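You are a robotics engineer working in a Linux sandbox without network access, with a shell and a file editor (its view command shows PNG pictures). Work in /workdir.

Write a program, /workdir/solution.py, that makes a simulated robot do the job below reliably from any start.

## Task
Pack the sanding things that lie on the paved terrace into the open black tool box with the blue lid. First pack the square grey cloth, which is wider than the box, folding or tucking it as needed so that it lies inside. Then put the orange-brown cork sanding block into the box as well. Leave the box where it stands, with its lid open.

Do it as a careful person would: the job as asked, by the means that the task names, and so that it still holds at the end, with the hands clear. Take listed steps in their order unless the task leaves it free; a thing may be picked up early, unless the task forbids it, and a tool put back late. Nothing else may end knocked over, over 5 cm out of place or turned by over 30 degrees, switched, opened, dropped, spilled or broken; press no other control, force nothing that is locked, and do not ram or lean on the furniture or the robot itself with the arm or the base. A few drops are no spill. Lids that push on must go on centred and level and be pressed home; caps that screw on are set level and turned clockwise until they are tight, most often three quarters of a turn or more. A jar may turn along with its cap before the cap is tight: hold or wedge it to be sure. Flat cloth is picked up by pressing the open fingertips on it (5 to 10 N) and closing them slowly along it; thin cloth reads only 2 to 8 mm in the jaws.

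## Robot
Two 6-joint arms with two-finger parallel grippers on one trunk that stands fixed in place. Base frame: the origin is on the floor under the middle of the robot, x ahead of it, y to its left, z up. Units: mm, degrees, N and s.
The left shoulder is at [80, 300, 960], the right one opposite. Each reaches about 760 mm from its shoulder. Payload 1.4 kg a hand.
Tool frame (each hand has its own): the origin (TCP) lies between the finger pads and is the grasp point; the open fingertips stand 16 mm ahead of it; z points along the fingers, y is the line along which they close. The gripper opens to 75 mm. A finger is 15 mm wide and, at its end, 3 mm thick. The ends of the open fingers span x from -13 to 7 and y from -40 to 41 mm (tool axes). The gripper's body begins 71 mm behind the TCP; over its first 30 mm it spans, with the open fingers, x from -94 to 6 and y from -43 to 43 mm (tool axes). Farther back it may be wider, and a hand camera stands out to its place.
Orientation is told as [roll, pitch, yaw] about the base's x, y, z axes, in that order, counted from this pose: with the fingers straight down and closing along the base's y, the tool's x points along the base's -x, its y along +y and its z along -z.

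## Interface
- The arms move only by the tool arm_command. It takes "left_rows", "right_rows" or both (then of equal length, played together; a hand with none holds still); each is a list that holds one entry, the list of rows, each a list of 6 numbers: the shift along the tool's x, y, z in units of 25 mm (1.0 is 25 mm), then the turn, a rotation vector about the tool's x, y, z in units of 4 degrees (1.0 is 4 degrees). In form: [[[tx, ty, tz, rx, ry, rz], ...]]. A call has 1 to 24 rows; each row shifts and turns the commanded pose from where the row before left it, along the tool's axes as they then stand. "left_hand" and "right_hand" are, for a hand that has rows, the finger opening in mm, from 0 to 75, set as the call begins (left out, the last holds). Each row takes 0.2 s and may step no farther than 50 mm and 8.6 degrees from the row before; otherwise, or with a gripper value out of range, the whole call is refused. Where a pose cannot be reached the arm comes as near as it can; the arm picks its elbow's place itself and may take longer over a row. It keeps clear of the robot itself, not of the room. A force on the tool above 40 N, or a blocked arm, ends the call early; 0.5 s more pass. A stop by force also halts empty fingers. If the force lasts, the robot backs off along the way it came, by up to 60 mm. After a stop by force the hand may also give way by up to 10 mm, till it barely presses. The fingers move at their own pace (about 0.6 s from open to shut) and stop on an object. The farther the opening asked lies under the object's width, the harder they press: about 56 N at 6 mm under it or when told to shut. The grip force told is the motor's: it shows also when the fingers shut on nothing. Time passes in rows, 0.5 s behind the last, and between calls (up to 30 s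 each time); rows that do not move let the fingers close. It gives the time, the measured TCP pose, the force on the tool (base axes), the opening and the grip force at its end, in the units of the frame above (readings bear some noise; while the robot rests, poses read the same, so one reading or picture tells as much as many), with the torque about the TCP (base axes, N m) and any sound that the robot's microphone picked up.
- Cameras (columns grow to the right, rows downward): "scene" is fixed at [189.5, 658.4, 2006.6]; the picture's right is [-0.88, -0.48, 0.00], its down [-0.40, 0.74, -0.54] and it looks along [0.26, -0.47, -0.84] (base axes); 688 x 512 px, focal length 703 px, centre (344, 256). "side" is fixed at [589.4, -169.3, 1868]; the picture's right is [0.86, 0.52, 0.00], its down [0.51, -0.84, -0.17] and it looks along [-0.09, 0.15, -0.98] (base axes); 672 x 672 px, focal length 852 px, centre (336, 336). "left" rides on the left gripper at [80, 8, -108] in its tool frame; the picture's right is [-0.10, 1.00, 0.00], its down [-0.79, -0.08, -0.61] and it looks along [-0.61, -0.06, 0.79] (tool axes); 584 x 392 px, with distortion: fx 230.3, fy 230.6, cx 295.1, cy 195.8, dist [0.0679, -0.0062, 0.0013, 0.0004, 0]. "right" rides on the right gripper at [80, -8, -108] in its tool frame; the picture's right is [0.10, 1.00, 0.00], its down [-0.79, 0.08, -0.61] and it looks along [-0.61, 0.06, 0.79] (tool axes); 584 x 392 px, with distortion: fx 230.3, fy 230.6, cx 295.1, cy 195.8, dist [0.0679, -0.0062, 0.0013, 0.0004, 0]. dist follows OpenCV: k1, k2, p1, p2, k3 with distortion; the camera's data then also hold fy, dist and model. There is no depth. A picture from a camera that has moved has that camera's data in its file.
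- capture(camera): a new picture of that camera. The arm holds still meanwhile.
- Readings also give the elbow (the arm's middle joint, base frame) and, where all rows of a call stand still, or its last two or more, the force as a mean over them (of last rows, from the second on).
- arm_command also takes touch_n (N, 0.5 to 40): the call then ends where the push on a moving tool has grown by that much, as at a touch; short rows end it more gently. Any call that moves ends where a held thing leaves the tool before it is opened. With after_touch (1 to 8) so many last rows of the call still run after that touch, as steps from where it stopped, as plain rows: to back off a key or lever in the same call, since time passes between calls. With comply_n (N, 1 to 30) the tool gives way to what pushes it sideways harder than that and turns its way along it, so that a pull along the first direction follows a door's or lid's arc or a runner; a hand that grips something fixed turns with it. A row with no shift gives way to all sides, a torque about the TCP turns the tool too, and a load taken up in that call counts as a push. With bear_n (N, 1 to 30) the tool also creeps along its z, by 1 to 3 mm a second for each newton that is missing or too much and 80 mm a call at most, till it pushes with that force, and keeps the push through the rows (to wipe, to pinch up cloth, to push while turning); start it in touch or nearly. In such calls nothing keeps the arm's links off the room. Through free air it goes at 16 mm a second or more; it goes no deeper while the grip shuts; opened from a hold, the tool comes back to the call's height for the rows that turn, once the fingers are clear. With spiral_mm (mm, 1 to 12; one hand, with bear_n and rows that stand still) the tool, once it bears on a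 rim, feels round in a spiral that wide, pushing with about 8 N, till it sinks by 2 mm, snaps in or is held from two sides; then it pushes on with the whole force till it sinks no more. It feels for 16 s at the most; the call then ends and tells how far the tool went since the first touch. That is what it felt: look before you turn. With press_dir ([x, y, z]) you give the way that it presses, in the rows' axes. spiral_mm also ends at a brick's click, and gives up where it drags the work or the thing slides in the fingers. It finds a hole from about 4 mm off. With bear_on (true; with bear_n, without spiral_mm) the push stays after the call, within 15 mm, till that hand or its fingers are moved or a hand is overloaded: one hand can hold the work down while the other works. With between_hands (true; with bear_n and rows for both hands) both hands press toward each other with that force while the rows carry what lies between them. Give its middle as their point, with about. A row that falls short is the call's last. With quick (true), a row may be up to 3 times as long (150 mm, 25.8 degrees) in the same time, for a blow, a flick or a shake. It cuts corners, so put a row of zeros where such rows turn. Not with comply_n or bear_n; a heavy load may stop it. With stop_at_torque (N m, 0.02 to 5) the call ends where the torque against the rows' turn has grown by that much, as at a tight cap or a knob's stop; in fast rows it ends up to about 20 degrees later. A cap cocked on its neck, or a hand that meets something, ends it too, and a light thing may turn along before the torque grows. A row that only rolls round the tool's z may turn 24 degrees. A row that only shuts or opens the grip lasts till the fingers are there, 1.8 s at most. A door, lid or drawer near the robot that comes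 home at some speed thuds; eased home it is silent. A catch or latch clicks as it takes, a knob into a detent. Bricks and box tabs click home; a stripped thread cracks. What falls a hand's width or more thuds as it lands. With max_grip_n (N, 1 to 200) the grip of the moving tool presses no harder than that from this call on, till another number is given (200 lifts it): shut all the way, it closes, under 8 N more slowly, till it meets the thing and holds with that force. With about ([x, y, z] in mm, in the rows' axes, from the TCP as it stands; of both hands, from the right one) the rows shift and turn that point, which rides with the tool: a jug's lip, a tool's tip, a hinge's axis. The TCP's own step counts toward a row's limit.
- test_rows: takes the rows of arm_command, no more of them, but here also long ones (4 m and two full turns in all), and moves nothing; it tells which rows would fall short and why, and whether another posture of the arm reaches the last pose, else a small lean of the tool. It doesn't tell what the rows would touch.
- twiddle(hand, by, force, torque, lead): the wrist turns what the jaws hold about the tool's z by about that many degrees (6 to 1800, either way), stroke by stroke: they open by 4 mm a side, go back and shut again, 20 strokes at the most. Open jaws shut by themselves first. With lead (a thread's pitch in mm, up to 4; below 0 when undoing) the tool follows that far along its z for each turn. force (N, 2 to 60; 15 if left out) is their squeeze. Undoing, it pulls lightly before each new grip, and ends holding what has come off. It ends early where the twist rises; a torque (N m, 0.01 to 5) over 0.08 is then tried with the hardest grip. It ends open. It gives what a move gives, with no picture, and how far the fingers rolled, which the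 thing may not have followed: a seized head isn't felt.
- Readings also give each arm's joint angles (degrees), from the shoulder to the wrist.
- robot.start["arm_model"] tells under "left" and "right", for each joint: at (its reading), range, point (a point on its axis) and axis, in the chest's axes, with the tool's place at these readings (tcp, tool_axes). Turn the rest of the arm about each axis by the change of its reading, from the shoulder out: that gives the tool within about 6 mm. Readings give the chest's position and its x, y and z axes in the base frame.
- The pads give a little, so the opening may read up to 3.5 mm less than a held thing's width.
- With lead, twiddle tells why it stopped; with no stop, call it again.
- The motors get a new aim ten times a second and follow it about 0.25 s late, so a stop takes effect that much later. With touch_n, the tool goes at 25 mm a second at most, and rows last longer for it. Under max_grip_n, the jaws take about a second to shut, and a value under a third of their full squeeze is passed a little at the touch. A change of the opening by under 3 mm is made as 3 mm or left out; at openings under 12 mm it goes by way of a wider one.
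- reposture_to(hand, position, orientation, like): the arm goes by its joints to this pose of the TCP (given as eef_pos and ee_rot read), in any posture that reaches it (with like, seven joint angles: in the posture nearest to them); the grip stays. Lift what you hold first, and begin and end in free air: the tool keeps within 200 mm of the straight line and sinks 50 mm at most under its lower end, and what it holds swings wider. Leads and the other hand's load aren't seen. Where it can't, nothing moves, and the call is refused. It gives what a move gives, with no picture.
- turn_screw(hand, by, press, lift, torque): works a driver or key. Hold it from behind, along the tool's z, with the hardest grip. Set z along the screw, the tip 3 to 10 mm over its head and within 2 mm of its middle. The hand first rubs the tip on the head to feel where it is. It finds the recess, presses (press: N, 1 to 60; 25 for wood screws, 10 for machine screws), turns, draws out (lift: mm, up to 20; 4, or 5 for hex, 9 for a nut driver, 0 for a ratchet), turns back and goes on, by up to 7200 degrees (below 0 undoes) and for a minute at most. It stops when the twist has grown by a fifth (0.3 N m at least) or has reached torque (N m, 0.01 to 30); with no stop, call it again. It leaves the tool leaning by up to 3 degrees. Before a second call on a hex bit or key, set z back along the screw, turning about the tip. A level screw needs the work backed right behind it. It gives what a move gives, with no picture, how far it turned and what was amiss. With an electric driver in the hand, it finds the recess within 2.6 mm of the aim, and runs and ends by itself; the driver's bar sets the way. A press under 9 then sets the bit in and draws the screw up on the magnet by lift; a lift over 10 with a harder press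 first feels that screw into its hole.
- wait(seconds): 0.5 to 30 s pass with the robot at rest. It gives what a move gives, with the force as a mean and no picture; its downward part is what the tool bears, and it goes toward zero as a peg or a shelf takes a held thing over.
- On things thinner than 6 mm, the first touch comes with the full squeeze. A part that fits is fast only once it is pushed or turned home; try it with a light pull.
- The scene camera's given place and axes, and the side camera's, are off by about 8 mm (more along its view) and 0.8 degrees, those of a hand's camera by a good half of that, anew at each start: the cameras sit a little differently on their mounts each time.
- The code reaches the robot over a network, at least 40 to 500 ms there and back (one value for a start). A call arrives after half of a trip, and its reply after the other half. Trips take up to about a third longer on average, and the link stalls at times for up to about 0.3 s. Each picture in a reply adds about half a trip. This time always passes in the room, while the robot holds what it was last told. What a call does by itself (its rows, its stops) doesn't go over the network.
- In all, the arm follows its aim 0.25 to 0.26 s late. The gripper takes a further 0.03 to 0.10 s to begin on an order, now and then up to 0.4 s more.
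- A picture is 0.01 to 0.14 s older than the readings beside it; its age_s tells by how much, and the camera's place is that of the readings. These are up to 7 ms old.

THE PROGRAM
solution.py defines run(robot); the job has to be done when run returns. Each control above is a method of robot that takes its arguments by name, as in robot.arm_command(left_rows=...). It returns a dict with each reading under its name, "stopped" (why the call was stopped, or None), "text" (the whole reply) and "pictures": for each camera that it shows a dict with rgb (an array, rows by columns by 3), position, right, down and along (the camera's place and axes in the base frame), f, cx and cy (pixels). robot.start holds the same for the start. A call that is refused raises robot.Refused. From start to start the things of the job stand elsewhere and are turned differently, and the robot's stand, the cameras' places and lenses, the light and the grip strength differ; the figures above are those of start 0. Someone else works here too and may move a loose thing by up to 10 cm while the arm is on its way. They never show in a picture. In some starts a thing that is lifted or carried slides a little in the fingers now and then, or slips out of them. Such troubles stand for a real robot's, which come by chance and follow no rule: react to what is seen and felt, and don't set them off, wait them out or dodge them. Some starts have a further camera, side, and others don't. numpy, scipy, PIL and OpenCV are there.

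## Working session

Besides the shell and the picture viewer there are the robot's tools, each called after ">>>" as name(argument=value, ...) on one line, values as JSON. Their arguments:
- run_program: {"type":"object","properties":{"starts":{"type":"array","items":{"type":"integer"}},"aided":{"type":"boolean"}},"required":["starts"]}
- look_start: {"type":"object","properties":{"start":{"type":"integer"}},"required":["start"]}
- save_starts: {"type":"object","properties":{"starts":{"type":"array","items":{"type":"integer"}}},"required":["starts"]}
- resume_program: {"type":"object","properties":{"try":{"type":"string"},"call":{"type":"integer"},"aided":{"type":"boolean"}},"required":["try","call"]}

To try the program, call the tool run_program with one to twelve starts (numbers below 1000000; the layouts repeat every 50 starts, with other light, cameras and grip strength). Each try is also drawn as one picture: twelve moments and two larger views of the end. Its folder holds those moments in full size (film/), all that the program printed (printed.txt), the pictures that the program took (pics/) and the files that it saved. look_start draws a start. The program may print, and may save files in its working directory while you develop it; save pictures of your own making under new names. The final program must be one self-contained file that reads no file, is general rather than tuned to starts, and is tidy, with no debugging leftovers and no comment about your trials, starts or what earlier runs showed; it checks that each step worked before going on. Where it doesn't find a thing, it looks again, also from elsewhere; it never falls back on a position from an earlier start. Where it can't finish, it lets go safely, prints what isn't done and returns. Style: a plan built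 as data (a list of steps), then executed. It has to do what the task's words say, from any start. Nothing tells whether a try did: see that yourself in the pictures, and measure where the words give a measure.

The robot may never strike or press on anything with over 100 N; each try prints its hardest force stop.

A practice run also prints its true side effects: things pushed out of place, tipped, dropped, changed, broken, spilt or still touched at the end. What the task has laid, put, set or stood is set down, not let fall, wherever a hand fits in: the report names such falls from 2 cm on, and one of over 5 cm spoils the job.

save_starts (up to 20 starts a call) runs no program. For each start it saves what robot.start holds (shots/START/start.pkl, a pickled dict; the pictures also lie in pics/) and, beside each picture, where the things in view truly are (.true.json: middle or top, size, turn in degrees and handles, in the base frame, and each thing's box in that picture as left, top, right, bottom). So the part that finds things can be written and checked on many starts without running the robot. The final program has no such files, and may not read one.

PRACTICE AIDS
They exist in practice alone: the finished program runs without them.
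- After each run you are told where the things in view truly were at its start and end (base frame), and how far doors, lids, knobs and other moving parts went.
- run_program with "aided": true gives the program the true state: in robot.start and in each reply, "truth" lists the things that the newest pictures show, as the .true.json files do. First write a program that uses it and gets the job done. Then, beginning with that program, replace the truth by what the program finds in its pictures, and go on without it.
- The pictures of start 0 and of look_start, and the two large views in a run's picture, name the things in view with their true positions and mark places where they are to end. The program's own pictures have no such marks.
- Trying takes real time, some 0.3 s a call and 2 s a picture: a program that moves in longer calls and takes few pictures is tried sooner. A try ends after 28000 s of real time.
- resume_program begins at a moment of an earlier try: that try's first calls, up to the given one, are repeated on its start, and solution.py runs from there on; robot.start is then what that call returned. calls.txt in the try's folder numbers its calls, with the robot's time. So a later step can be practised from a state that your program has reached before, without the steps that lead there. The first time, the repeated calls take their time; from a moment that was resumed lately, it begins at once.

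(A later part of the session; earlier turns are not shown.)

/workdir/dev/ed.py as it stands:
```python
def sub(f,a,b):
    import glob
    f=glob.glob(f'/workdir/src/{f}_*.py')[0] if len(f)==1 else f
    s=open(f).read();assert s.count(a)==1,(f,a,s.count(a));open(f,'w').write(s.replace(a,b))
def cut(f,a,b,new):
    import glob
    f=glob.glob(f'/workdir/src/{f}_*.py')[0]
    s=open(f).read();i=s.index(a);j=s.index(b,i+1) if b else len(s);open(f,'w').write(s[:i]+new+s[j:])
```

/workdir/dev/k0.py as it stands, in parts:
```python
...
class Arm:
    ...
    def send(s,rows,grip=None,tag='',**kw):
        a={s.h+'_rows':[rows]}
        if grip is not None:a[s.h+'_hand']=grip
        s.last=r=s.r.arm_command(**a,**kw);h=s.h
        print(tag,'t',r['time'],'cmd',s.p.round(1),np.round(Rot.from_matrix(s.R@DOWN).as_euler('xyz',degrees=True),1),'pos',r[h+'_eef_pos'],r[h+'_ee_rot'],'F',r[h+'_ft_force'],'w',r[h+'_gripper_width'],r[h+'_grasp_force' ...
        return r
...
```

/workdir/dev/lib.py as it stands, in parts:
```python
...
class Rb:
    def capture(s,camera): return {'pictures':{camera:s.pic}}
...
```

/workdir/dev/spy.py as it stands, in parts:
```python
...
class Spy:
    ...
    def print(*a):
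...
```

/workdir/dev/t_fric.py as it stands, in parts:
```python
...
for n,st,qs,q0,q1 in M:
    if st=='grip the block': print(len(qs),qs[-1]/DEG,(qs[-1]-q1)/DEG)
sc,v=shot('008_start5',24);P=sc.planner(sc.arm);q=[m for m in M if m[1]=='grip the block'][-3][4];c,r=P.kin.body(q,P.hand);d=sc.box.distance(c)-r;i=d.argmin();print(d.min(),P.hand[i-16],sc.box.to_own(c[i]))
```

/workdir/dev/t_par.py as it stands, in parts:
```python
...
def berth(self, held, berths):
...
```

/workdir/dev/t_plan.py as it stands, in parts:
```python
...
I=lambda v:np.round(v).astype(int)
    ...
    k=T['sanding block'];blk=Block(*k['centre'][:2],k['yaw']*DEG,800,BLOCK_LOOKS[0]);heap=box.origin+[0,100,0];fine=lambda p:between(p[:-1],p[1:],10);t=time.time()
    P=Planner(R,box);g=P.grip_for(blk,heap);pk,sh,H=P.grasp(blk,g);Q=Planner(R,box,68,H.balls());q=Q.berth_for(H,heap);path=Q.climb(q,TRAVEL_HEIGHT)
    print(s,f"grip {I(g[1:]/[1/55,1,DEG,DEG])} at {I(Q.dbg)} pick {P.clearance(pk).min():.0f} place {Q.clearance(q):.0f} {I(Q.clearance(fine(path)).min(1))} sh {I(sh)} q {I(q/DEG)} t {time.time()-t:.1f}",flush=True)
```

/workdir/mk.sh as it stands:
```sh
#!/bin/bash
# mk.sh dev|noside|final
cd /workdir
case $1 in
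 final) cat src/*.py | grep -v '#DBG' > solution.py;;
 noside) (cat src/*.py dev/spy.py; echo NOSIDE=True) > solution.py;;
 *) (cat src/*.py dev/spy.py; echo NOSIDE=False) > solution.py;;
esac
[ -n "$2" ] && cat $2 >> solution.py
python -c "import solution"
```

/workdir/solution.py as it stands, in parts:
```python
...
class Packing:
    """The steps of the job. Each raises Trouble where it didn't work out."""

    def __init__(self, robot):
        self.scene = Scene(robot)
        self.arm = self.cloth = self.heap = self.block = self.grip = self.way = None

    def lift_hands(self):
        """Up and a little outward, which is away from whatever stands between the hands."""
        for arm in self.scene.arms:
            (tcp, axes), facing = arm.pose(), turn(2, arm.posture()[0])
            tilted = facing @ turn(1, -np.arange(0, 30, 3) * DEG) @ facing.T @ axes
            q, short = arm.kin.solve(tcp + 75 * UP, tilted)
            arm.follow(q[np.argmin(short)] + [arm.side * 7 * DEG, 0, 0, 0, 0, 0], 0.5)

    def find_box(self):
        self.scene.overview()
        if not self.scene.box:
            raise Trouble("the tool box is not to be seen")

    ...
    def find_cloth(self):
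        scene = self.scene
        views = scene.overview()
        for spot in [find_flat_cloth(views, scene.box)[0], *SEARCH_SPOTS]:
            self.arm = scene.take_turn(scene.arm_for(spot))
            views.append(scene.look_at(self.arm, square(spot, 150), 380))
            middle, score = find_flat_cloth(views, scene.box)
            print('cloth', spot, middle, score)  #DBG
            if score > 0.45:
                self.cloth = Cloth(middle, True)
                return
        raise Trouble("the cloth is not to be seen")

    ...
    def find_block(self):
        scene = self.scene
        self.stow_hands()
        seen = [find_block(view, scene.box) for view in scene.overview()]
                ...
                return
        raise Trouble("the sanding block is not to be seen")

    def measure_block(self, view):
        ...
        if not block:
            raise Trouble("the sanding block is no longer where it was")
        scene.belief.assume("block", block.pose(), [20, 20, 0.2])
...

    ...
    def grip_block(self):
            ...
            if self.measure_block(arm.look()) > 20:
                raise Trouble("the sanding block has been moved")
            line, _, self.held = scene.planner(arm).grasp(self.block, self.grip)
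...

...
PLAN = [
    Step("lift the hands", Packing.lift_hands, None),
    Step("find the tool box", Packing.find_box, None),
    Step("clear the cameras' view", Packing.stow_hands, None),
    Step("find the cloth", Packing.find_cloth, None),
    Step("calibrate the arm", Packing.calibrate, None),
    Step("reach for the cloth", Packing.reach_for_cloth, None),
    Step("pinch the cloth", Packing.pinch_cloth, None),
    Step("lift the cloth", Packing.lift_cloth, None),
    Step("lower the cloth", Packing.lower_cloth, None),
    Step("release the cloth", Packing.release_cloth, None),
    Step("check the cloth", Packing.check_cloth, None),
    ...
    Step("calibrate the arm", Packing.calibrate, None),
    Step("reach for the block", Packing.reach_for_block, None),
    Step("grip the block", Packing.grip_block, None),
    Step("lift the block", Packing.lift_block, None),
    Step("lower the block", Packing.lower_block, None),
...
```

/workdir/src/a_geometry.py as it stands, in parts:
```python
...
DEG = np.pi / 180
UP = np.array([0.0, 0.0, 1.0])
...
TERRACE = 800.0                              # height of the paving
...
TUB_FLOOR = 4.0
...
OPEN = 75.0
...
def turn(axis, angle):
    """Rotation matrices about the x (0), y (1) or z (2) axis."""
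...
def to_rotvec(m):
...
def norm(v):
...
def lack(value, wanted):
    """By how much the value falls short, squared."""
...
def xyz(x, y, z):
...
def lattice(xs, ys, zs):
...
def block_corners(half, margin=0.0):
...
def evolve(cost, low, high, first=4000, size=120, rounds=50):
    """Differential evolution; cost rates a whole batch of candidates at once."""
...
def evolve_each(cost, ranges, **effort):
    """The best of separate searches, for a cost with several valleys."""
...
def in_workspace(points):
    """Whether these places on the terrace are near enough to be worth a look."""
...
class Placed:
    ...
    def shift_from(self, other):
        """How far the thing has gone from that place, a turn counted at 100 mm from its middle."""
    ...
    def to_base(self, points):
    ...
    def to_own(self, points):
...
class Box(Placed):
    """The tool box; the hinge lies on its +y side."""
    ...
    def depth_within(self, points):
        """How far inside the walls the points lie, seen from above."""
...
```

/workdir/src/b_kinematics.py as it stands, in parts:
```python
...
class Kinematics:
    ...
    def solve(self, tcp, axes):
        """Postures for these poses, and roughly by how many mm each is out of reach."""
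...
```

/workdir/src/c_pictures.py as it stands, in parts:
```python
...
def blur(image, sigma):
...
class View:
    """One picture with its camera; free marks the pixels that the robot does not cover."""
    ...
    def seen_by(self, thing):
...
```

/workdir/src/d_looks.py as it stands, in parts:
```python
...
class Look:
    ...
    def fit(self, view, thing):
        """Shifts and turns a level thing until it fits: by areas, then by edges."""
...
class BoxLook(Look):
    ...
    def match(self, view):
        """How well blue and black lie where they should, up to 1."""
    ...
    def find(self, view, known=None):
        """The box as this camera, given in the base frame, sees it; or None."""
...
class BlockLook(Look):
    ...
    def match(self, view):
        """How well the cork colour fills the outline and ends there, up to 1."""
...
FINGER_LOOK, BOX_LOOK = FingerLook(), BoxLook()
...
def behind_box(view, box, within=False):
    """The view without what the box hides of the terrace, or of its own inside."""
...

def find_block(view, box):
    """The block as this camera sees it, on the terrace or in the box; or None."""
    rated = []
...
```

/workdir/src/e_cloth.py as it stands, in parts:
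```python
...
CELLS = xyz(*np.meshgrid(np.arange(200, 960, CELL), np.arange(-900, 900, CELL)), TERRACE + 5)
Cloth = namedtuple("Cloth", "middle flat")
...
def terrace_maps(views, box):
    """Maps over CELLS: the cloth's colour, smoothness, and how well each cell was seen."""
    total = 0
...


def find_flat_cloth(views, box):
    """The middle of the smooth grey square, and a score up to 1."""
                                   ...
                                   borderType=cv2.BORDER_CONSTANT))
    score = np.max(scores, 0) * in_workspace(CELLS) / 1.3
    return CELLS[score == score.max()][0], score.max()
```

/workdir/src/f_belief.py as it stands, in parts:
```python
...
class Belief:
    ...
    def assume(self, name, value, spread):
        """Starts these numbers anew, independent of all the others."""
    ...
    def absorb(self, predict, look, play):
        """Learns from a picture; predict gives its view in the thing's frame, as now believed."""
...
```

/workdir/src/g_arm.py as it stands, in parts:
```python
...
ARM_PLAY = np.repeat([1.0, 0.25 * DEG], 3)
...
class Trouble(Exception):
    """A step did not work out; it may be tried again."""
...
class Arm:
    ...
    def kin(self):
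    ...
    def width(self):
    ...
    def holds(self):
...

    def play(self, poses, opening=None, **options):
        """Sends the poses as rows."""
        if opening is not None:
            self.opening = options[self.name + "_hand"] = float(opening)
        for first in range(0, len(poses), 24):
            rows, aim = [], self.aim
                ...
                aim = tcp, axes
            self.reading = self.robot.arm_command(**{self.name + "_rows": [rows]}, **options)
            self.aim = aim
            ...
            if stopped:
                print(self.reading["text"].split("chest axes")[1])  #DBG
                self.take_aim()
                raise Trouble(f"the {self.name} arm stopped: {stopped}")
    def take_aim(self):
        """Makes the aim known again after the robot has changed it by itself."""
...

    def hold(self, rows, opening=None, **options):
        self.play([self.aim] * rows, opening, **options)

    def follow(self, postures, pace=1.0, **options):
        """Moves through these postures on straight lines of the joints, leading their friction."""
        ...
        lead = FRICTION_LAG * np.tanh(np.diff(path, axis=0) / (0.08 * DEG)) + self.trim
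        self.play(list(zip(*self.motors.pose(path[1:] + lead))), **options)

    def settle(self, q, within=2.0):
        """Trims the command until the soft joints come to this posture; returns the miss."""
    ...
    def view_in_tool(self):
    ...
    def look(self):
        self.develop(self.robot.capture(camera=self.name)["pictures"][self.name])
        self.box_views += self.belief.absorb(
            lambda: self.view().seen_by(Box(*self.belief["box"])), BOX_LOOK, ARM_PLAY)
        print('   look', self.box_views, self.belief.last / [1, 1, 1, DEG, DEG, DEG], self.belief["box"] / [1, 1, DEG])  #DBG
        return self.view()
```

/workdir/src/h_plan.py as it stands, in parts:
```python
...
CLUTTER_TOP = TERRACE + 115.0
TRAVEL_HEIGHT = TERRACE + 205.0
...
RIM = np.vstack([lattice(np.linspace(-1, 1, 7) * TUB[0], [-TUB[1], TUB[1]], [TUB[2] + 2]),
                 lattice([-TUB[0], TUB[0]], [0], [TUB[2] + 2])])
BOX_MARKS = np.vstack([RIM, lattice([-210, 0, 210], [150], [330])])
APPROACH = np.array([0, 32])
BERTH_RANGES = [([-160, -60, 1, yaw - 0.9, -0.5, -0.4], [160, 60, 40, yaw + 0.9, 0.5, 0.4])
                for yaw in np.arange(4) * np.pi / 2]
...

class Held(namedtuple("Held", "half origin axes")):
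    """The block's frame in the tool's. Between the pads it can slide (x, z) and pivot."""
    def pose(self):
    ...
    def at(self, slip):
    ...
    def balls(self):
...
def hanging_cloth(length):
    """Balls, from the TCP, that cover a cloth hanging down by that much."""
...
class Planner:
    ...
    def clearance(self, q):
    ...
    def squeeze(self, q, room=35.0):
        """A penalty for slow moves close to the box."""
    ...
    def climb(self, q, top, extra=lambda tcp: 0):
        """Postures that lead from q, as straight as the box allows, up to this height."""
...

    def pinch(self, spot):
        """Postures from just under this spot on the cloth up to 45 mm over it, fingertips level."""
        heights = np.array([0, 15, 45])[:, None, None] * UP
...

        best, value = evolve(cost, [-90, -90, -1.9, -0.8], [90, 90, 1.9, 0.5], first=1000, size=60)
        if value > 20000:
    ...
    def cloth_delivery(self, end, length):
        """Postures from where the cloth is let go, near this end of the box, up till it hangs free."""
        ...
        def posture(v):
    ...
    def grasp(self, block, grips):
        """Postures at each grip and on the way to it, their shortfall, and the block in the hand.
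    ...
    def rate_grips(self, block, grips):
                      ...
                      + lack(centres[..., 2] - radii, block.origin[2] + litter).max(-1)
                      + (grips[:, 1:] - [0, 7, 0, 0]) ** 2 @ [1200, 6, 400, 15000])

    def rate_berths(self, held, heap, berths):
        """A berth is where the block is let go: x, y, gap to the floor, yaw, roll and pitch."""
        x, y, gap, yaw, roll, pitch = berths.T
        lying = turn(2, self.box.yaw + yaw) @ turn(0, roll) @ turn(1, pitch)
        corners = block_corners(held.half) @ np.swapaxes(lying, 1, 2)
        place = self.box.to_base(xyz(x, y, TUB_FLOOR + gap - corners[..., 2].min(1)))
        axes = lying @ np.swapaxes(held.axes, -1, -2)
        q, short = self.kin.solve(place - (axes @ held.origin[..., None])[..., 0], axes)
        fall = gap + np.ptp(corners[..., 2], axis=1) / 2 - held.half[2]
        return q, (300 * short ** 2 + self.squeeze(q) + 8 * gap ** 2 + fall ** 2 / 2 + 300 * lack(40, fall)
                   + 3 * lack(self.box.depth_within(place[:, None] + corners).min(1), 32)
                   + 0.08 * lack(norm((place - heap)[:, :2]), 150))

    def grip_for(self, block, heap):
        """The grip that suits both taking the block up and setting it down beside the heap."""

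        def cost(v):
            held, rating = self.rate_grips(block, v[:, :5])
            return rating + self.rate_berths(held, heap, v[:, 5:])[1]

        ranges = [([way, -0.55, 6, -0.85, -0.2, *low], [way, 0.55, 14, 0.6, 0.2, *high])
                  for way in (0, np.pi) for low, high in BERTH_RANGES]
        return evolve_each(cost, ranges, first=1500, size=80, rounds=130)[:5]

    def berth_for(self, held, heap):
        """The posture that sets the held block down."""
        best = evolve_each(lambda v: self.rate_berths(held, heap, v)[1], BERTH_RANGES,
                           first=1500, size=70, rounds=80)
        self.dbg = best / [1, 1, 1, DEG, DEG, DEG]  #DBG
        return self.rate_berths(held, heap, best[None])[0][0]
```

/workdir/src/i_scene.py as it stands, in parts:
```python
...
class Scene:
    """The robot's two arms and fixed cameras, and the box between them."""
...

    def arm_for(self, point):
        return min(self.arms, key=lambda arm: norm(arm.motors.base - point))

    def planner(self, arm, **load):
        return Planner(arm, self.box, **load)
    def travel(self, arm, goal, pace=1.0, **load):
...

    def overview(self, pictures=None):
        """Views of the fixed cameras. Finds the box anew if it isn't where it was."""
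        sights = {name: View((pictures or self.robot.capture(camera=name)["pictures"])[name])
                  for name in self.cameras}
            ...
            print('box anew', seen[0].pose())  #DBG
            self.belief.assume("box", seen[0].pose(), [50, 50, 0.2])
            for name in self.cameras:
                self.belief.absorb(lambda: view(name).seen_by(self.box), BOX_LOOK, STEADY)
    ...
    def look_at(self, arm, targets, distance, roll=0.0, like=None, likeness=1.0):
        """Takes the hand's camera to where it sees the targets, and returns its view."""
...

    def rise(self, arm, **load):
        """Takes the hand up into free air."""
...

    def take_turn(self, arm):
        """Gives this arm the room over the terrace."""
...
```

```bash
cd /workdir/dev; cat > tmp.py <<'E'
from ed import *
cut('h','BERTH_RANGES = ','class Held','''BERTH_RANGES = [([-160, -60, yaw - 0.9, -0.5, -0.5], [160, 60, yaw + 0.9, 0.5, 0.5])
                for yaw in np.arange(4) * np.pi / 2]
BERTH_RANGES += [([-140, -40, yaw - 0.4, -0.25, tip - 0.4], [140, 40, yaw + 0.4, 0.25, tip + 0.4])
                 for yaw in (0, np.pi) for tip in (-0.9, 0.9)]


''')
cut('h','    def rate_berths',None,'''    def rate_berths(self, held, heap, berths):
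        """A berth is how the block meets the box's floor: x, y, yaw, roll and pitch.

        Where the hand can't get deep enough to lay it flat, it sets it on its far edge.
        """
        x, y, yaw, roll, pitch = berths.T
        lying = turn(2, self.box.yaw + yaw) @ turn(0, roll) @ turn(1, pitch)
        corners = block_corners(held.half) @ np.swapaxes(lying, -1, -2)
        place = self.box.to_base(xyz(x, y, TUB_FLOOR + 1 - corners[..., 2].min(-1)))
        axes = lying @ np.swapaxes(held.axes, -1, -2)
        q, short = self.kin.solve(place - (axes @ held.origin[..., None])[..., 0], axes)
        sinking = np.ptp(corners[..., 2], axis=-1) / 2 - held.half[2]
        return q, (300 * short ** 2 + self.squeeze(q) + sinking ** 2 / 3 + 300 * lack(46, sinking)
                   + 3 * lack(self.box.depth_within(place[..., None, :] + corners).min(-1), 32)
                   + 0.08 * lack(norm((place - heap)[..., :2]), 150))

    def grip_for(self, block, heap):
        """The grip that suits both taking the block up and setting it down, and that berth."""

        def cost(v):
            held, rating = self.rate_grips(block, v[:, :5])
            return rating + self.rate_berths(held, heap, v[:, 5:])[1]

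        ranges = [([way, -0.75, 6, -0.85, -0.2, *low], [way, 0.75, 14, 0.6, 0.2, *high])
                  for way in (0, np.pi) for low, high in BERTH_RANGES]
        return np.split(evolve_each(cost, ranges, first=2500, size=80, rounds=150), 2)

    def berth_for(self, held, heap, planned):
        """The best berth for the block as it is now held."""
        nearby = planned + np.outer([-1, 1], [15, 15, 0.1, 0.1, 0.15])
        return evolve_each(lambda v: self.rate_berths(held, heap, v)[1], [nearby, *BERTH_RANGES],
                           first=1000, size=60, rounds=70)


''')
sub('h','** 2 @ [1200, 6, 400, 15000]','** 2 @ [800, 6, 400, 15000]')
sub('h','''    def pinch(self, spot):
        """Postures from just under this spot on the cloth up to 45 mm over it, fingertips level."""''','''    def pinch(self, spot, leeway):
        """Postures from about this spot on the cloth up to 45 mm over it, fingertips level."""''')
sub('h','best, value = evolve(cost, [-90, -90, -1.9, -0.8], [90, 90, 1.9, 0.5], first=1000, size=60)','''best, value = evolve(cost, [-leeway, -leeway, -1.9, -0.8], [leeway, leeway, 1.9, 0.5],
                             first=1000, size=60)''')
sub('g','''        self.box_views += self.belief.absorb(
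            lambda: self.view().seen_by(Box(*self.belief["box"])), BOX_LOOK, ARM_PLAY)
        print(''','''        if "box" in self.belief.slots:
            self.box_views += self.belief.absorb(
                lambda: self.view().seen_by(Box(*self.belief["box"])), BOX_LOOK, ARM_PLAY)
            print(''')
sub('g','''    def follow(self, postures''','''    def bear_down(self, force, stages):
        """Presses straight down while the fingers go through these (rows, opening) stages."""
        down = (-UP @ self.pose()[1]).tolist()
        for rows, self.opening in stages:
            self.reading = self.robot.arm_command(bear_n=force, press_dir=down, **{
                self.name + "_rows": [[[0.0] * 6] * rows], self.name + "_hand": self.opening})
            print('   bear', self.pose()[0], self.width(), self.reading[self.name + '_ft_force'], self.reading['stopped'] and 'stop')  #DBG
        self.take_aim()

    def follow(self, postures''')
sub('g','''    def play(self, poses, opening=None, **options):
        """Sends the poses as rows."""
        if opening is not None:
            self.opening = options[self.name + "_hand"] = float(opening)
''','''    def play(self, poses):
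        """Sends the poses as rows."""
''')
sub('g','''self.robot.arm_command(**{self.name + "_rows": [rows]}, **options)''','''self.robot.arm_command(**self.order(rows))''')
sub('g','''            self.reading = self.robot.arm_command(bear_n=force, press_dir=down, **{
                self.name + "_rows": [[[0.0] * 6] * rows], self.name + "_hand": self.opening})
''','''            self.reading = self.robot.arm_command(**self.order([[0.0] * 6] * rows), bear_n=force,
                                                  press_dir=down)
''')
sub('g','''    def play(self, poses):''','''    def order(self, rows):
        return {self.name + "_rows": [rows], self.name + "_hand": float(self.opening)}

    def play(self, poses):''')
sub('g','''    def hold(self, rows, opening=None, **options):
        self.play([self.aim] * rows, opening, **options)
''','''    def set_fingers(self, opening):
        self.opening = min(opening, OPEN)
        self.play([self.aim] * 4)
''')
sub('g','def follow(self, postures, pace=1.0, **options):','def follow(self, postures, pace=1.0):')
sub('g','path[1:] + lead))), **options)','path[1:] + lead))))')
sub('g','''                print(self.reading["text"].split("chest axes")[1])  #DBG
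''','''                print(self.reading["text"].split("chest axes")[1].split("\\n", 1)[1].replace(":", ""))  #DBG
''')
cut('i','    def rise(','    def take_turn','''    def rise(self, arm, top=TRAVEL_HEIGHT, **load):
        """Takes the hand up into free air."""
        if arm.pose()[0][2] < top - 30:
            arm.follow(self.planner(arm, **load).climb(arm.posture(), top), 0.5)

    def free_hand(self, arm):
        """Lets go, rises and opens the fingers wide."""
        if arm.holds():
            arm.set_fingers(arm.width() + 25)
        self.rise(arm, opening=arm.opening)
        if arm.opening < OPEN:
            arm.set_fingers(OPEN)

    def stow(self, arm):
        if abs(arm.posture() - arm.rest).max() > 0.1:
            self.free_hand(arm)
            self.travel(arm, arm.rest)

    def survey(self):
        """Views of the fixed cameras with both arms out of the way."""
        for arm in self.arms:
            self.stow(arm)
        return self.overview()

    def look_into_box(self, arm):
        """Views of the box from this hand and from the fixed cameras."""
        self.free_hand(arm)
        close = self.look_at(arm, self.box.to_base(INSIDE_MARKS), 340, like=arm.posture(), likeness=0.3)
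        return [close, *self.survey()]

''')
sub('i','''    def overview(self, pictures=None):''','''    def overview(self):''')
sub('i','''View((pictures or self.robot.capture(camera=name)["pictures"])[name])''','''View(self.robot.capture(camera=name)["pictures"][name])''')
sub('i','''            self.belief.assume("box", seen[0].pose(), [50, 50, 0.2])
''','''            self.adopt(seen[0])
''')
sub('i','''    def arm_for(''','''    def adopt(self, box):
        self.belief.assume("box", box.pose(), [50, 50, 0.2])
        for arm in self.arms:
            arm.box_views = min(arm.box_views, 1)

    def arm_for(''')
sub('h','BOX_MARKS = ','''INSIDE_MARKS = np.vstack([RIM, lattice([-150, -75, 0, 75, 150], [-50, 50], [20])])
BOX_MARKS = ''')
cut('e','def find_flat_cloth','    colour, smooth','''def flat_cloth_scores(views, box):
    """For each of the CELLS, how well a smooth grey square lies around it, up to 1."""
''')
cut('e','    score = np.max',None,'''    return np.max(scores, 0) * in_workspace(CELLS) / 1.3


def best_cell(scores):
    return CELLS[scores == scores.max()][0]


def find_cloth(views, box, lost_at):
    scores = flat_cloth_scores(views, box)
    print('cloth', best_cell(scores), scores.max())  #DBG
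    return Cloth(best_cell(scores), True) if scores.max() > 0.4 else None


def cloth_on_rim(views, box):
    return []


def cloth_in_box(views, box):
    return box.to_base([95 * np.sign(box.axes[1, 0]), 0, 0])


''')
sub('d','def find_block(','''def block_in_box(view, box):
    cork = (blur(view.corkness, 1.0) > 0.6) & behind_box(view, box, within=True).free
    return cork.sum() * (norm(view.eye - box.origin) / view.focal[0]) ** 2 > 800


def find_block(''')
E
python tmp.py; cat > ../src/j_steps.py <<'E'
# ---------------------------------------------------------------- the job

SEARCH_SPOTS = xyz([500, 620, 400], [400, 250, 600], TERRACE)       # on the left side
MIRROR = np.array([1, -1, 1])


def square(middle, half):
    return middle + lattice([-half, 0, half], [-half, 0, half], [0])


class Packing:
    """The steps of the job. Each raises Trouble where it didn't work out.

    way_up and way_in are postures, lowest first, over where a thing was taken and in the box.
    """

    def __init__(self, robot):
        self.scene = Scene(robot)
        self.arm = self.scene.arms[0]
        self.cloth = self.heap = self.block = self.grip = self.berth = self.held = None
        self.way_up = self.way_in = self.lost_at = None

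    def lift_hands(self):
        """Up and a little outward, which is away from whatever stands between the hands."""
        for arm in self.scene.arms:
            (tcp, axes), facing = arm.pose(), turn(2, arm.posture()[0])
            tilted = facing @ turn(1, -np.arange(0, 45, 3) * DEG) @ facing.T @ axes
            q, short = arm.kin.solve(tcp + 75 * UP, tilted)
            arm.follow(q[np.argmin(short)] + [arm.side * 7 * DEG, 0, 0, 0, 0, 0], 0.5)

    def find_box(self):
        scene = self.scene
        scene.overview()
        for arm in scene.arms:
            box = None if scene.box else BOX_LOOK.find(arm.look())
            if box:
                scene.adopt(box)
        if not scene.box:
            raise Trouble("the tool box is not to be seen")

    def calibrate(self):
        self.scene.calibrate(self.arm)

    def expect_hold(self):
        if not self.arm.holds():
            self.lost_at = self.arm.pose()[0]
            raise Trouble("the hand is empty")

    # ------------------------------------------------------------ the cloth

    def find_cloth(self):
        scene = self.scene
        views = scene.survey()
        seen = find_cloth(views, scene.box, self.lost_at)
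        hints = [seen.middle if seen else best_cell(flat_cloth_scores(views, scene.box))]
        for spot in [*hints, *SEARCH_SPOTS, *SEARCH_SPOTS * MIRROR]:
            views.append(scene.look_at(scene.take_turn(spot), square(spot, 150), 380))
            self.cloth = find_cloth(views, scene.box, self.lost_at)
            if self.cloth:
                self.arm = scene.take_turn(self.cloth.middle)
                return
        raise Trouble("the cloth is not to be seen")

    def reach_for_cloth(self):
        scene, arm = self.scene, self.arm
        view = scene.look_at(arm, square(self.cloth.middle, 140), 330)
        self.cloth = find_cloth([view], scene.box, self.lost_at) or self.cloth
        planner = scene.planner(arm)
        pinch = planner.pinch(self.cloth.middle, 90 if self.cloth.flat else 15)
        self.way_up = np.vstack([pinch[:-1], planner.climb(pinch[-1], TRAVEL_HEIGHT - 30)])
        scene.travel(arm, self.way_up[-1])
        arm.follow(self.way_up[:0:-1], 0.5)
        arm.settle(self.way_up[1], 4)
        if self.cloth.flat:
            scores = flat_cloth_scores([arm.look()], scene.box)
            print('  hover', best_cell(scores), scores.max(), scores[norm(CELLS - self.cloth.middle) < 25].max())  #DBG
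            if scores.max() > scores[norm(CELLS - self.cloth.middle) < 25].max() + 0.08:
                raise Trouble("the cloth has been moved")

    def pinch_cloth(self):
        if self.cloth.flat:
            self.arm.follow(self.way_up[0], 0.15)
        self.arm.bear_down(7, [(6, OPEN), (3, 55), (3, 35), (3, 15), (4, 0)])

    def hang(self):
        """How far the cloth may hang down from the fingers."""
        return 215 + (norm((self.arm.kin.pose(self.way_up[0])[0] - self.cloth.middle)[:2])
                      if self.cloth.flat else 130)

    def lift_cloth(self):
        self.expect_hold()
        self.scene.rise(self.arm, CLUTTER_TOP + 20 + self.hang(), opening=10)
        self.expect_hold()

    def lower_cloth(self):
        scene, arm = self.scene, self.arm
        scene.overview()
        end = np.sign(scene.box.axes[:, 0] @ [0.3, arm.side, 0])
        self.way_in = scene.planner(arm, opening=30).cloth_delivery(end, self.hang())
        scene.travel(arm, self.way_in[-1], 0.6, opening=10, hanging=hanging_cloth(self.hang()))
        arm.settle(self.way_in[-1], 4)
        arm.pause()
        self.expect_hold()
        arm.follow(self.way_in[::-1], 0.3)

    def release_cloth(self):
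        self.lost_at = self.arm.pose()[0]
        self.arm.set_fingers(35)
        self.arm.follow(self.way_in, 0.4)

    def check_cloth(self):
        views, box = self.scene.look_into_box(self.arm), self.scene.box
        if len(cloth_on_rim(views, box)):
            raise Trouble("the cloth hangs over the rim")
        self.heap = cloth_in_box(views, box)
        if self.heap is None:
            raise Trouble("the cloth is not in the box")

    # ------------------------------------------------------------ the sanding block

    def find_block(self):
        scene = self.scene
        seen = [find_block(view, scene.box) for view in scene.survey()]
        hints = [block.origin for block in seen if block]
        for spot in [*hints, *SEARCH_SPOTS * MIRROR, *SEARCH_SPOTS]:
            view = scene.look_at(scene.take_turn(spot), square(spot, 90), 330)
            self.block = find_block(view, scene.box)
            if self.block:
                self.arm = scene.take_turn(self.block.origin)
                return
        raise Trouble("the sanding block is not to be seen")

    def measure_block(self, view):
        """Places the block by the hand's last picture; returns how far that moves it."""
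        scene, arm, before = self.scene, self.arm, self.block
        block = find_block(view, scene.box)
        if not block:
            raise Trouble("the sanding block is no longer where it was")
        half_turns = np.pi * round((before.yaw - block.yaw) / np.pi)
        scene.belief.assume("block", block.pose() + [0, 0, half_turns], [20, 20, 0.2])
        scene.belief.absorb(lambda: behind_box(arm.view(), scene.box).seen_by(
            block.at(scene.belief["block"])), block.look, ARM_PLAY)
        self.block = block.at(scene.belief["block"])
        print('block', self.block.pose() / [1, 1, DEG], scene.belief.last / [1, 1, 1, DEG, DEG, DEG])  #DBG
        return self.block.shift_from(before)

    def reach_for_block(self):
        scene, arm = self.scene, self.arm
        self.measure_block(scene.look_at(arm, square(self.block.origin, 70), 260))
        planner = scene.planner(arm)
        self.grip, self.berth = planner.grip_for(self.block, self.heap)
        line = planner.grasp(self.block, self.grip)[0]
        print('plan', self.grip / [DEG, 1 / 55, 1, DEG, DEG], planner.clearance(line))  #DBG
        self.way_up = np.vstack([line[0], planner.climb(line[1], TRAVEL_HEIGHT)])
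        scene.travel(arm, self.way_up[-1])
        arm.follow(self.way_up[:1:-1], 0.5)

    def grip_block(self):
        scene, arm = self.scene, self.arm
        for level in (1, 1, 0):
            if self.measure_block(arm.look()) > 22:
                raise Trouble("the sanding block has been moved")
            line, _, self.held = scene.planner(arm).grasp(self.block, self.grip)
            arm.follow(line[level], 0.25)
            miss = arm.settle(line[level])
            print('  tcp', self.block.to_own(arm.pose()[0]), miss)  #DBG
        if miss > 9:
            raise Trouble("the fingers did not get down beside the block")
        arm.set_fingers(2 * self.block.half[1] - 12)
        print('  grip', arm.width())  #DBG
        if abs(arm.width() - 2 * self.block.half[1]) > 5:
            raise Trouble("the fingers did not close squarely on the block")

    def lift_block(self):
        self.expect_hold()
        self.scene.rise(self.arm, held=self.held.balls())
        self.expect_hold()

    def measure_hold(self):
        """Looks how the block sits between the fingers."""
        self.arm.look()
        look, view, before = self.block.look, self.arm.view_in_tool(), self.held
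        self.held = max(before, look.fit(view, before), key=lambda h: look.match(view.seen_by(h)))
        print('  hold', look.match(view.seen_by(before)), look.match(view.seen_by(self.held)), self.held.origin - before.origin, to_rotvec(self.held.axes @ before.axes.T) / DEG)  #DBG

    def carry_block(self):
        scene, arm = self.scene, self.arm
        scene.overview()
        for _ in range(2):
            self.measure_hold()
            planner = scene.planner(arm, opening=arm.width() + 6, held=self.held.balls())
            self.berth = planner.berth_for(self.held, self.heap, self.berth)
            self.way_in = planner.climb(planner.rate_berths(self.held, self.heap, self.berth)[0],
                                        TRAVEL_HEIGHT + 40)
            print('  berth', self.berth / [1, 1, DEG, DEG, DEG], planner.clearance(self.way_in))  #DBG
            scene.travel(arm, self.way_in[-1], 0.6, held=self.held.balls())
            self.expect_hold()

    def lower_block(self):
        arm = self.arm
        arm.follow(self.way_in[:0:-1], 0.3)
        arm.settle(self.way_in[1], 3)
        arm.follow(self.way_in[0], 0.2)
        print('  down', arm.pose()[0] - arm.kin.pose(self.way_in[0])[0], arm.reading[arm.name + '_ft_force'])  #DBG
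        arm.bear_down(3, [(3, arm.opening)])
        tcp, axes = arm.pose()
        cover = self.held.balls()
        gap = (tcp[2] + cover[:, :3] @ axes[2] - cover[:, 3]).min() - TERRACE - TUB_FLOOR
        print('  gap', gap, arm.look() and '')  #DBG
        if gap > (40 if norm((tcp - self.heap)[:2]) < 130 else 12):
            raise Trouble("the sanding block did not get down to the box's floor")

    def release_block(self):
        self.arm.set_fingers(self.arm.width() + 8)
        self.arm.follow(self.way_in, 0.3)

    def check_block(self):
        views, box = self.scene.look_into_box(self.arm), self.scene.box
        if not any(block_in_box(view, box) for view in views):
            raise Trouble("the sanding block is not in the box")

    # ------------------------------------------------------------ giving up

    def put_back(self):
        """Sets what the hand still holds down where it was taken from."""
        scene, arm = self.scene, self.arm
        if arm.holds():
            scene.rise(arm, TRAVEL_HEIGHT + 40)
            scene.travel(arm, self.way_up[-1], 0.5, hanging=hanging_cloth(100))
            arm.follow(self.way_up[::-1], 0.3)

    def withdraw(self):
        if self.scene.box:
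            self.scene.stow(self.arm)


Step = namedtuple("Step", "action what again")       # again: where to go on after trouble

PLAN = [
    Step(Packing.lift_hands, "lift the hands", Packing.find_box),
    Step(Packing.find_box, "find the tool box", Packing.lift_hands),
    Step(Packing.find_cloth, "find the cloth", Packing.find_cloth),
    Step(Packing.calibrate, "calibrate the arm for the cloth", Packing.find_cloth),
    Step(Packing.reach_for_cloth, "reach for the cloth", Packing.find_cloth),
    Step(Packing.pinch_cloth, "pinch the cloth", Packing.find_cloth),
    Step(Packing.lift_cloth, "lift the cloth", Packing.check_cloth),
    Step(Packing.lower_cloth, "lower the cloth into the box", Packing.lift_cloth),
    Step(Packing.release_cloth, "release the cloth", Packing.check_cloth),
    Step(Packing.check_cloth, "see that the cloth lies inside", Packing.find_cloth),
    Step(Packing.find_block, "find the sanding block", Packing.find_block),
    Step(Packing.calibrate, "calibrate the arm for the block", Packing.find_block),
    Step(Packing.reach_for_block, "reach for the block", Packing.find_block),
    Step(Packing.grip_block, "grip the block", Packing.find_block),
    Step(Packing.lift_block, "lift the block", Packing.check_block),
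    Step(Packing.carry_block, "carry the block over the box", Packing.lift_block),
    Step(Packing.lower_block, "set the block down in the box", Packing.lift_block),
    Step(Packing.release_block, "release the block", Packing.check_block),
    Step(Packing.check_block, "see that the block lies inside", Packing.find_block),
]
GIVING_UP = [Step(Packing.put_back, "put back what is held", None),
             Step(Packing.withdraw, "take the hand away", None)]
TRIES = 5


def attempt(robot, job, step):
    try:
        robot.step = step.what  #DBG
        step.action(job)
    except (Trouble, robot.Refused) as trouble:
        print(f"Could not {step.what}: {trouble}")
        return False
    return True


def run(robot):
    job, index, failures = Packing(robot), 0, [0] * len(PLAN)
    robot.job = job  #DBG
    while index < len(PLAN):
        if attempt(robot, job, PLAN[index]):
            index += 1
            continue
        failures[index] += 1
        if failures[index] == TRIES:
            for step in GIVING_UP:
                attempt(robot, job, step)
            print("Not done:", "; ".join(step.what for step in PLAN[index:]))
            return
        index = [step.action for step in PLAN].index(PLAN[index].again)
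    print("Done: the cloth and the sanding block lie in the tool box.")
E
cat > tmp.py <<'E'
from ed import *
cut('i','    def arm_for(','    def planner','')
cut('i','    def take_turn',None,'''    def take_turn(self, point):
        """Gives the arm nearer to this point the room over the terrace, and returns it."""
        arm, other = sorted(self.arms, key=lambda arm: norm(arm.motors.base - point))
        self.stow(other)
        return arm


''')
sub('g','''    def set_fingers(self, opening):
        self.opening = min(opening, OPEN)
        self.play([self.aim] * 4)
''','''    def pause(self):
        self.play([self.aim] * 4)

    def set_fingers(self, opening):
        self.opening = min(opening, OPEN)
        self.pause()
''')
sub('t_plan.py','g=P.grip_for(blk,heap)','g,be=P.grip_for(blk,heap)')
sub('t_plan.py','q=Q.berth_for(H,heap)','be=Q.berth_for(H,heap,be);q=Q.rate_berths(H,heap,be)[0]')
sub('t_plan.py','I(Q.dbg)','I(be/[1,1,DEG,DEG,DEG])')
E
python tmp.py; export OMP_NUM_THREADS=1; (python t_plan.py 2 7 11 13 0 > /tmp/p1.txt 2>&1 &  python t_plan.py 15 24 31 47 > /tmp/p2.txt 2>&1; wait); cat /tmp/p1.txt /tmp/p2.txt; cd ..; ./mk.sh
```

```text
2 grip [41 12  7  4] at [-120   -1  -19   -8  -74] pick 25 place 6 [ 7 27] sh [0 0] q [-2 54 56 39 64 68] t 10.3
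7 grip [ 18  10 -31   9] at [-98 -18   0  -5 -34] pick 18 place 7 [ 7 16 29] sh [0 0] q [-1 60 51 56 65 83] t 10.4
11 grip [-35   8   6   1] at [-110   24  179    1   64] pick 33 place 12 [13 35] sh [0 0] q [ 3 46 67 63 58 89] t 11.6
13 grip [ 4  8 -7 -1] at [-107  -14    0    0  -33] pick 77 place 15 [15 32 37] sh [0 0] q [14 49 64 52 39 69] t 11.0
0 grip [-1  7  1  1] at [56 30  0 25  0] pick 24 place 34 [34 34 34 50] sh [0 0] q [  23   73   25   57   -8 -111] t 10.2
15 grip [30  8  5  1] at [-114   19    0    0  -58] pick 54 place 12 [13 29 39] sh [0 0] q [19 49 61 61 52 80] t 11.2
24 grip [ 41  10 -11   9] at [-111   13   -3   -2  -54] pick 24 place 10 [11 32] sh [0 0] q [ 9 57 50 64 65 83] t 9.9
31 grip [-3  8  4  1] at [-108  -14    0    0  -33] pick 78 place 21 [21 33 37] sh [0 0] q [20 52 57 56 26 60] t 10.9
47 grip [  6   9 -19  -2] at [-106  -30    0   -4  -29] pick 52 place 11 [10 25 35] sh [0 0] q [12 60 47 55 45 72] t 12.6
```

>>> run_program(starts=[2,24,7,15,5], aided=true)

```text
start 2: the program ran to its end; ended at 231 s after 97 calls; force stops 0; side effects: none; picture: runs/010_start2/film.png
truly, at the start (base frame, mm): rag middle [609.0, 339.0, 803.0], its own corners [[747.0, 474.0, 803.0], [483.0, 478.0, 804.0], [476.0, 211.0, 803.0], [740.0, 208.0, 804.0]], 100% lying open; tool box middle [622.0, -54.0, 861.0], turned 97.0 degrees; sanding block middle [507.0, -351.0, 815.0], turned -116.0 degrees; tool box lid middle [449.0, -75.0, 1017.0], turned to 105.0 degrees (shut 0.0, open 105.0); started screw middle [770.0, -403.0, 845.0], turned -90.0 degrees; brown screw box left flap middle [798.0, 364.0, 910.0], turned to 6.0 degrees (shut 0.0, open 110.0); pointed picket middle [769.0, -566.0, 809.0], turned -90.0 degrees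; short batten middle [813.0, -403.0, 827.0], turned 0.0 degrees
truly, at the end (base frame, mm): rag middle [621.0, 43.0, 834.0], its own corners [[687.0, 65.0, 808.0], [654.0, 27.0, 807.0], [577.0, 105.0, 807.0], [556.0, 61.0, 808.0]], 23% lying open; tool box middle [622.0, -54.0, 861.0], turned 97.0 degrees; sanding block middle [628.0, -142.0, 819.0], turned 85.0 degrees
truly, parts that move: tool box lid turns from 0 (shut) to 105 (open) degrees: 105 at the start, 105 to 105 on the way, 105 at the end; brown screw box left flap turns from 0 (shut) to 110 (open) degrees: 6 at the start, 6 to 6 on the way, 6 at the end; brown screw box lock tab turns from -89 (shut) to 110 (open) degrees: 22 at the start, 22 to 22 on the way, 22 at the end; brown screw box lid turns from 0 (shut) to 170 (open) degrees: 177.2 at the start, 177.2 to 177.2 on the way, 177.2 at the end; brown screw box right flap turns from 0 (shut) to 110 (open) degrees: 14 at the start, 14 to 14 on the way, 14 at the end; tape hook slides from 0 (shut) to 56 (open) mm: 56 at the start, 56 to 56 on the way, 56 at the end; outer tape length slides from 0 (shut) to 56 (open) mm: 56 at the start, 56 to 56 on the way, 56 at the end; middle tape length slides from 0 (shut) to 56 (open) mm: 56 at the start, 56 to 56 on the way, 56 at the end
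230 #32 Done: the cloth and the sanding block lie in the tool box.

start 24: the program ran to its end; ended at 284 s after 129 calls; force stops 0; side effects: none; picture: runs/010_start24/film.png
truly, at the start (base frame, mm): rag middle [559.0, 389.0, 803.0], its own corners [[697.0, 524.0, 803.0], [433.0, 528.0, 804.0], [426.0, 261.0, 803.0], [690.0, 258.0, 804.0]], 100% lying open; tool box middle [542.0, 29.0, 861.0], turned 100.0 degrees; sanding block middle [595.0, -263.0, 815.0], turned -60.0 degrees; tool box lid middle [370.0, -1.0, 1017.0], turned to 105.0 degrees (shut 0.0, open 105.0); wood chip middle [728.0, 254.0, 801.0], turned 10.0 degrees; brown screw box left flap middle [748.0, 414.0, 910.0], turned to 6.0 degrees (shut 0.0, open 110.0); short batten middle [763.0, -353.0, 827.0], turned 0.0 degrees; pointed picket middle [719.0, -516.0, 809.0], turned -90.0 degrees; brown screw box lock tab middle [803.0, 363.0, 912.0], turned to 22.0 degrees (shut -89.0, open 110.0); brown screw box middle [813.0, 392.0, 854.0], turned -18.0 degrees; wood chip middle [827.0, 303.0, 801.0], turned -40.0 degrees
truly, at the end (base frame, mm): rag middle [528.0, 119.0, 834.0], its own corners [[525.0, 6.0, 807.0], [535.0, 128.0, 807.0], [489.0, 136.0, 807.0], [540.0, 83.0, 811.0]], 26% lying open; tool box middle [542.0, 29.0, 861.0], turned 100.0 degrees; sanding block middle [547.0, -73.0, 819.0], turned 107.0 degrees
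truly, parts that move: tool box lid turns from 0 (shut) to 105 (open) degrees: 105 at the start, 105 to 105 on the way, 105 at the end; brown screw box left flap turns from 0 (shut) to 110 (open) degrees: 6 at the start, 6 to 6 on the way, 6 at the end; brown screw box lock tab turns from -89 (shut) to 110 (open) degrees: 22 at the start, 22 to 22 on the way, 22 at the end; brown screw box lid turns from 0 (shut) to 170 (open) degrees: 177.2 at the start, 177.2 to 177.2 on the way, 177.2 at the end; brown screw box right flap turns from 0 (shut) to 110 (open) degrees: 14 at the start, 14 to 14 on the way, 14 at the end; tape hook slides from 0 (shut) to 56 (open) mm: 56 at the start, 56 to 56 on the way, 56 at the end; outer tape length slides from 0 (shut) to 56 (open) mm: 56 at the start, 56 to 56 on the way, 56 at the end; middle tape length slides from 0 (shut) to 56 (open) mm: 56 at the start, 56 to 56 on the way, 56 at the end
188 #26 Could not carry the block over the box: the right arm stopped: stopped in row 15 (right hand): the held thing left the tool; the commanded pose is now the measured one
188 #26 Could not lift the block: the hand is empty
202 #29 Could not see that the block lies inside: the sanding block is not in the box
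283 #44 Done: the cloth and the sanding block lie in the tool box.

start 7: the program ran to its end; ended at 224 s after 104 calls; force stops 0; side effects: sanding block was let fall 4 cm into its place; picture: runs/010_start7/film.png
truly, at the start (base frame, mm): rag middle [559.0, 339.0, 803.0], its own corners [[697.0, 474.0, 803.0], [433.0, 478.0, 804.0], [426.0, 211.0, 803.0], [690.0, 208.0, 804.0]], 100% lying open; tool box middle [588.0, -75.0, 861.0], turned 86.0 degrees; sanding block middle [495.0, -345.0, 815.0], turned 14.0 degrees; wood chip middle [728.0, 204.0, 801.0], turned 10.0 degrees; brown screw box left flap middle [748.0, 364.0, 910.0], turned to 6.0 degrees (shut 0.0, open 110.0); tool box lid middle [414.0, -62.0, 1017.0], turned to 105.0 degrees (shut 0.0, open 105.0); pointed picket middle [719.0, -566.0, 809.0], turned -90.0 degrees; short batten middle [763.0, -403.0, 827.0], turned 0.0 degrees; brown screw box lock tab middle [803.0, 313.0, 912.0], turned to 22.0 degrees (shut -89.0, open 110.0); brown screw box middle [813.0, 342.0, 854.0], turned -18.0 degrees
truly, at the end (base frame, mm): rag middle [602.0, 16.0, 837.0], its own corners [[656.0, -36.0, 807.0], [618.0, -5.0, 807.0], [596.0, 34.0, 807.0], [555.0, 39.0, 811.0]], 19% lying open; tool box middle [588.0, -75.0, 861.0], turned 86.0 degrees; sanding block middle [621.0, -176.0, 819.0], turned 91.0 degrees
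truly, parts that move: brown screw box left flap turns from 0 (shut) to 110 (open) degrees: 6 at the start, 6 to 6 on the way, 6 at the end; tool box lid turns from 0 (shut) to 105 (open) degrees: 105 at the start, 105 to 105 on the way, 105 at the end; brown screw box lock tab turns from -89 (shut) to 110 (open) degrees: 22 at the start, 22 to 22 on the way, 22 at the end; brown screw box lid turns from 0 (shut) to 170 (open) degrees: 177.2 at the start, 177.2 to 177.2 on the way, 177.2 at the end; brown screw box right flap turns from 0 (shut) to 110 (open) degrees: 14 at the start, 14 to 14 on the way, 14 at the end; tape hook slides from 0 (shut) to 56 (open) mm: 56 at the start, 56 to 56 on the way, 56 at the end; outer tape length slides from 0 (shut) to 56 (open) mm: 56 at the start, 56 to 56 on the way, 56 at the end; middle tape length slides from 0 (shut) to 56 (open) mm: 56 at the start, 56 to 56 on the way, 56 at the end
188 #28 Could not set the block down in the box: the sanding block did not get down to the box's floor
224 #36 Done: the cloth and the sanding block lie in the tool box.

start 15: the program ran to its end; ended at 202 s after 94 calls; force stops 0; side effects: sanding block was let fall 4 cm into its place; picture: runs/010_start15/film.png
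truly, at the start (base frame, mm): rag middle [509.0, 439.0, 803.0], its own corners [[647.0, 574.0, 803.0], [383.0, 578.0, 804.0], [376.0, 311.0, 803.0], [640.0, 308.0, 804.0]], 100% lying open; tool box middle [485.0, 80.0, 861.0], turned 103.0 degrees; sanding block middle [488.0, -241.0, 815.0], turned -52.0 degrees; started screw middle [670.0, -303.0, 845.0], turned -90.0 degrees; short batten middle [713.0, -303.0, 827.0], turned 0.0 degrees; pointed picket middle [669.0, -466.0, 809.0], turned -90.0 degrees; brown screw box left flap middle [698.0, 464.0, 910.0], turned to 6.0 degrees (shut 0.0, open 110.0); started screw middle [758.0, -303.0, 845.0], turned -90.0 degrees; tool box lid middle [315.0, 40.0, 1017.0], turned to 105.0 degrees (shut 0.0, open 105.0); brown screw box lock tab middle [753.0, 413.0, 912.0], turned to 22.0 degrees (shut -89.0, open 110.0); brown screw box middle [763.0, 442.0, 854.0], turned -18.0 degrees; pointed picket middle [758.0, -466.0, 809.0], turned -90.0 degrees; brown screw box lid middle [788.0, 520.0, 913.0], turned to 177.2 degrees (shut 0.0, open 170.0)
truly, at the end (base frame, mm): rag middle [470.0, 176.0, 831.0], its own corners [[497.0, 52.0, 809.0], [508.0, 204.0, 808.0], [406.0, 205.0, 808.0], [409.0, 145.0, 808.0]], 28% lying open; tool box middle [485.0, 80.0, 861.0], turned 103.0 degrees; sanding block middle [497.0, -41.0, 819.0], turned 100.0 degrees
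truly, parts that move: brown screw box left flap turns from 0 (shut) to 110 (open) degrees: 6 at the start, 6 to 6 on the way, 6 at the end; tool box lid turns from 0 (shut) to 105 (open) degrees: 105 at the start, 105 to 105 on the way, 105 at the end; brown screw box lock tab turns from -89 (shut) to 110 (open) degrees: 22 at the start, 22 to 22 on the way, 22 at the end; brown screw box lid turns from 0 (shut) to 170 (open) degrees: 177.2 at the start, 177.2 to 177.2 on the way, 177.2 at the end; brown screw box right flap turns from 0 (shut) to 110 (open) degrees: 14 at the start, 14 to 14 on the way, 14 at the end; tape hook slides from 0 (shut) to 56 (open) mm: 56 at the start, 56 to 56 on the way, 56 at the end; outer tape length slides from 0 (shut) to 56 (open) mm: 56 at the start, 56 to 56 on the way, 56 at the end
201 #32 Done: the cloth and the sanding block lie in the tool box.

start 5: the program ran to its end; ended at 245 s after 94 calls; force stops 0; side effects: none; picture: runs/010_start5/film.png
truly, at the start (base frame, mm): rag middle [559.0, 339.0, 803.0], its own corners [[697.0, 474.0, 803.0], [433.0, 478.0, 804.0], [426.0, 211.0, 803.0], [690.0, 208.0, 804.0]], 100% lying open; tool box middle [505.0, -42.0, 861.0], turned -99.0 degrees; sanding block middle [624.0, -333.0, 815.0], turned 81.0 degrees; started screw middle [720.0, -403.0, 845.0], turned -90.0 degrees; brown screw box left flap middle [748.0, 364.0, 910.0], turned to 6.0 degrees (shut 0.0, open 110.0); short batten middle [763.0, -403.0, 827.0], turned 0.0 degrees; tool box lid middle [678.0, -69.0, 1017.0], turned to 105.0 degrees (shut 0.0, open 105.0); brown screw box lock tab middle [803.0, 313.0, 912.0], turned to 22.0 degrees (shut -89.0, open 110.0); pointed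 picket middle [719.0, -566.0, 809.0], turned -90.0 degrees; brown screw box middle [813.0, 342.0, 854.0], turned -18.0 degrees; started screw middle [808.0, -403.0, 845.0], turned -90.0 degrees; wood chip middle [719.0, 567.0, 801.0], turned 25.0 degrees; wood chip middle [827.0, 253.0, 801.0], turned -40.0 degrees
truly, at the end (base frame, mm): rag middle [520.0, 52.0, 825.0], its own corners [[578.0, 3.0, 808.0], [550.0, 84.0, 808.0], [457.0, 100.0, 807.0], [475.0, 3.0, 807.0]], 32% lying open; tool box middle [505.0, -42.0, 861.0], turned -99.0 degrees; sanding block middle [501.0, -138.0, 819.0], turned -82.0 degrees
truly, parts that move: brown screw box left flap turns from 0 (shut) to 110 (open) degrees: 6 at the start, 6 to 6 on the way, 6 at the end; tool box lid turns from 0 (shut) to 105 (open) degrees: 105 at the start, 105 to 105 on the way, 105 at the end; brown screw box lock tab turns from -89 (shut) to 110 (open) degrees: 22 at the start, 22 to 22 on the way, 22 at the end; brown screw box lid turns from 0 (shut) to 170 (open) degrees: 177.2 at the start, 177.2 to 177.2 on the way, 177.2 at the end; brown screw box right flap turns from 0 (shut) to 110 (open) degrees: 14 at the start, 14 to 14 on the way, 14 at the end; tape hook slides from 0 (shut) to 56 (open) mm: 56 at the start, 56 to 56 on the way, 56 at the end; outer tape length slides from 0 (shut) to 56 (open) mm: 56 at the start, 56 to 56 on the way, 56 at the end; middle tape length slides from 0 (shut) to 56 (open) mm: 56 at the start, 56 to 56 on the way, 56 at the end
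243 #31 Done: the cloth and the sanding block lie in the tool box.
```

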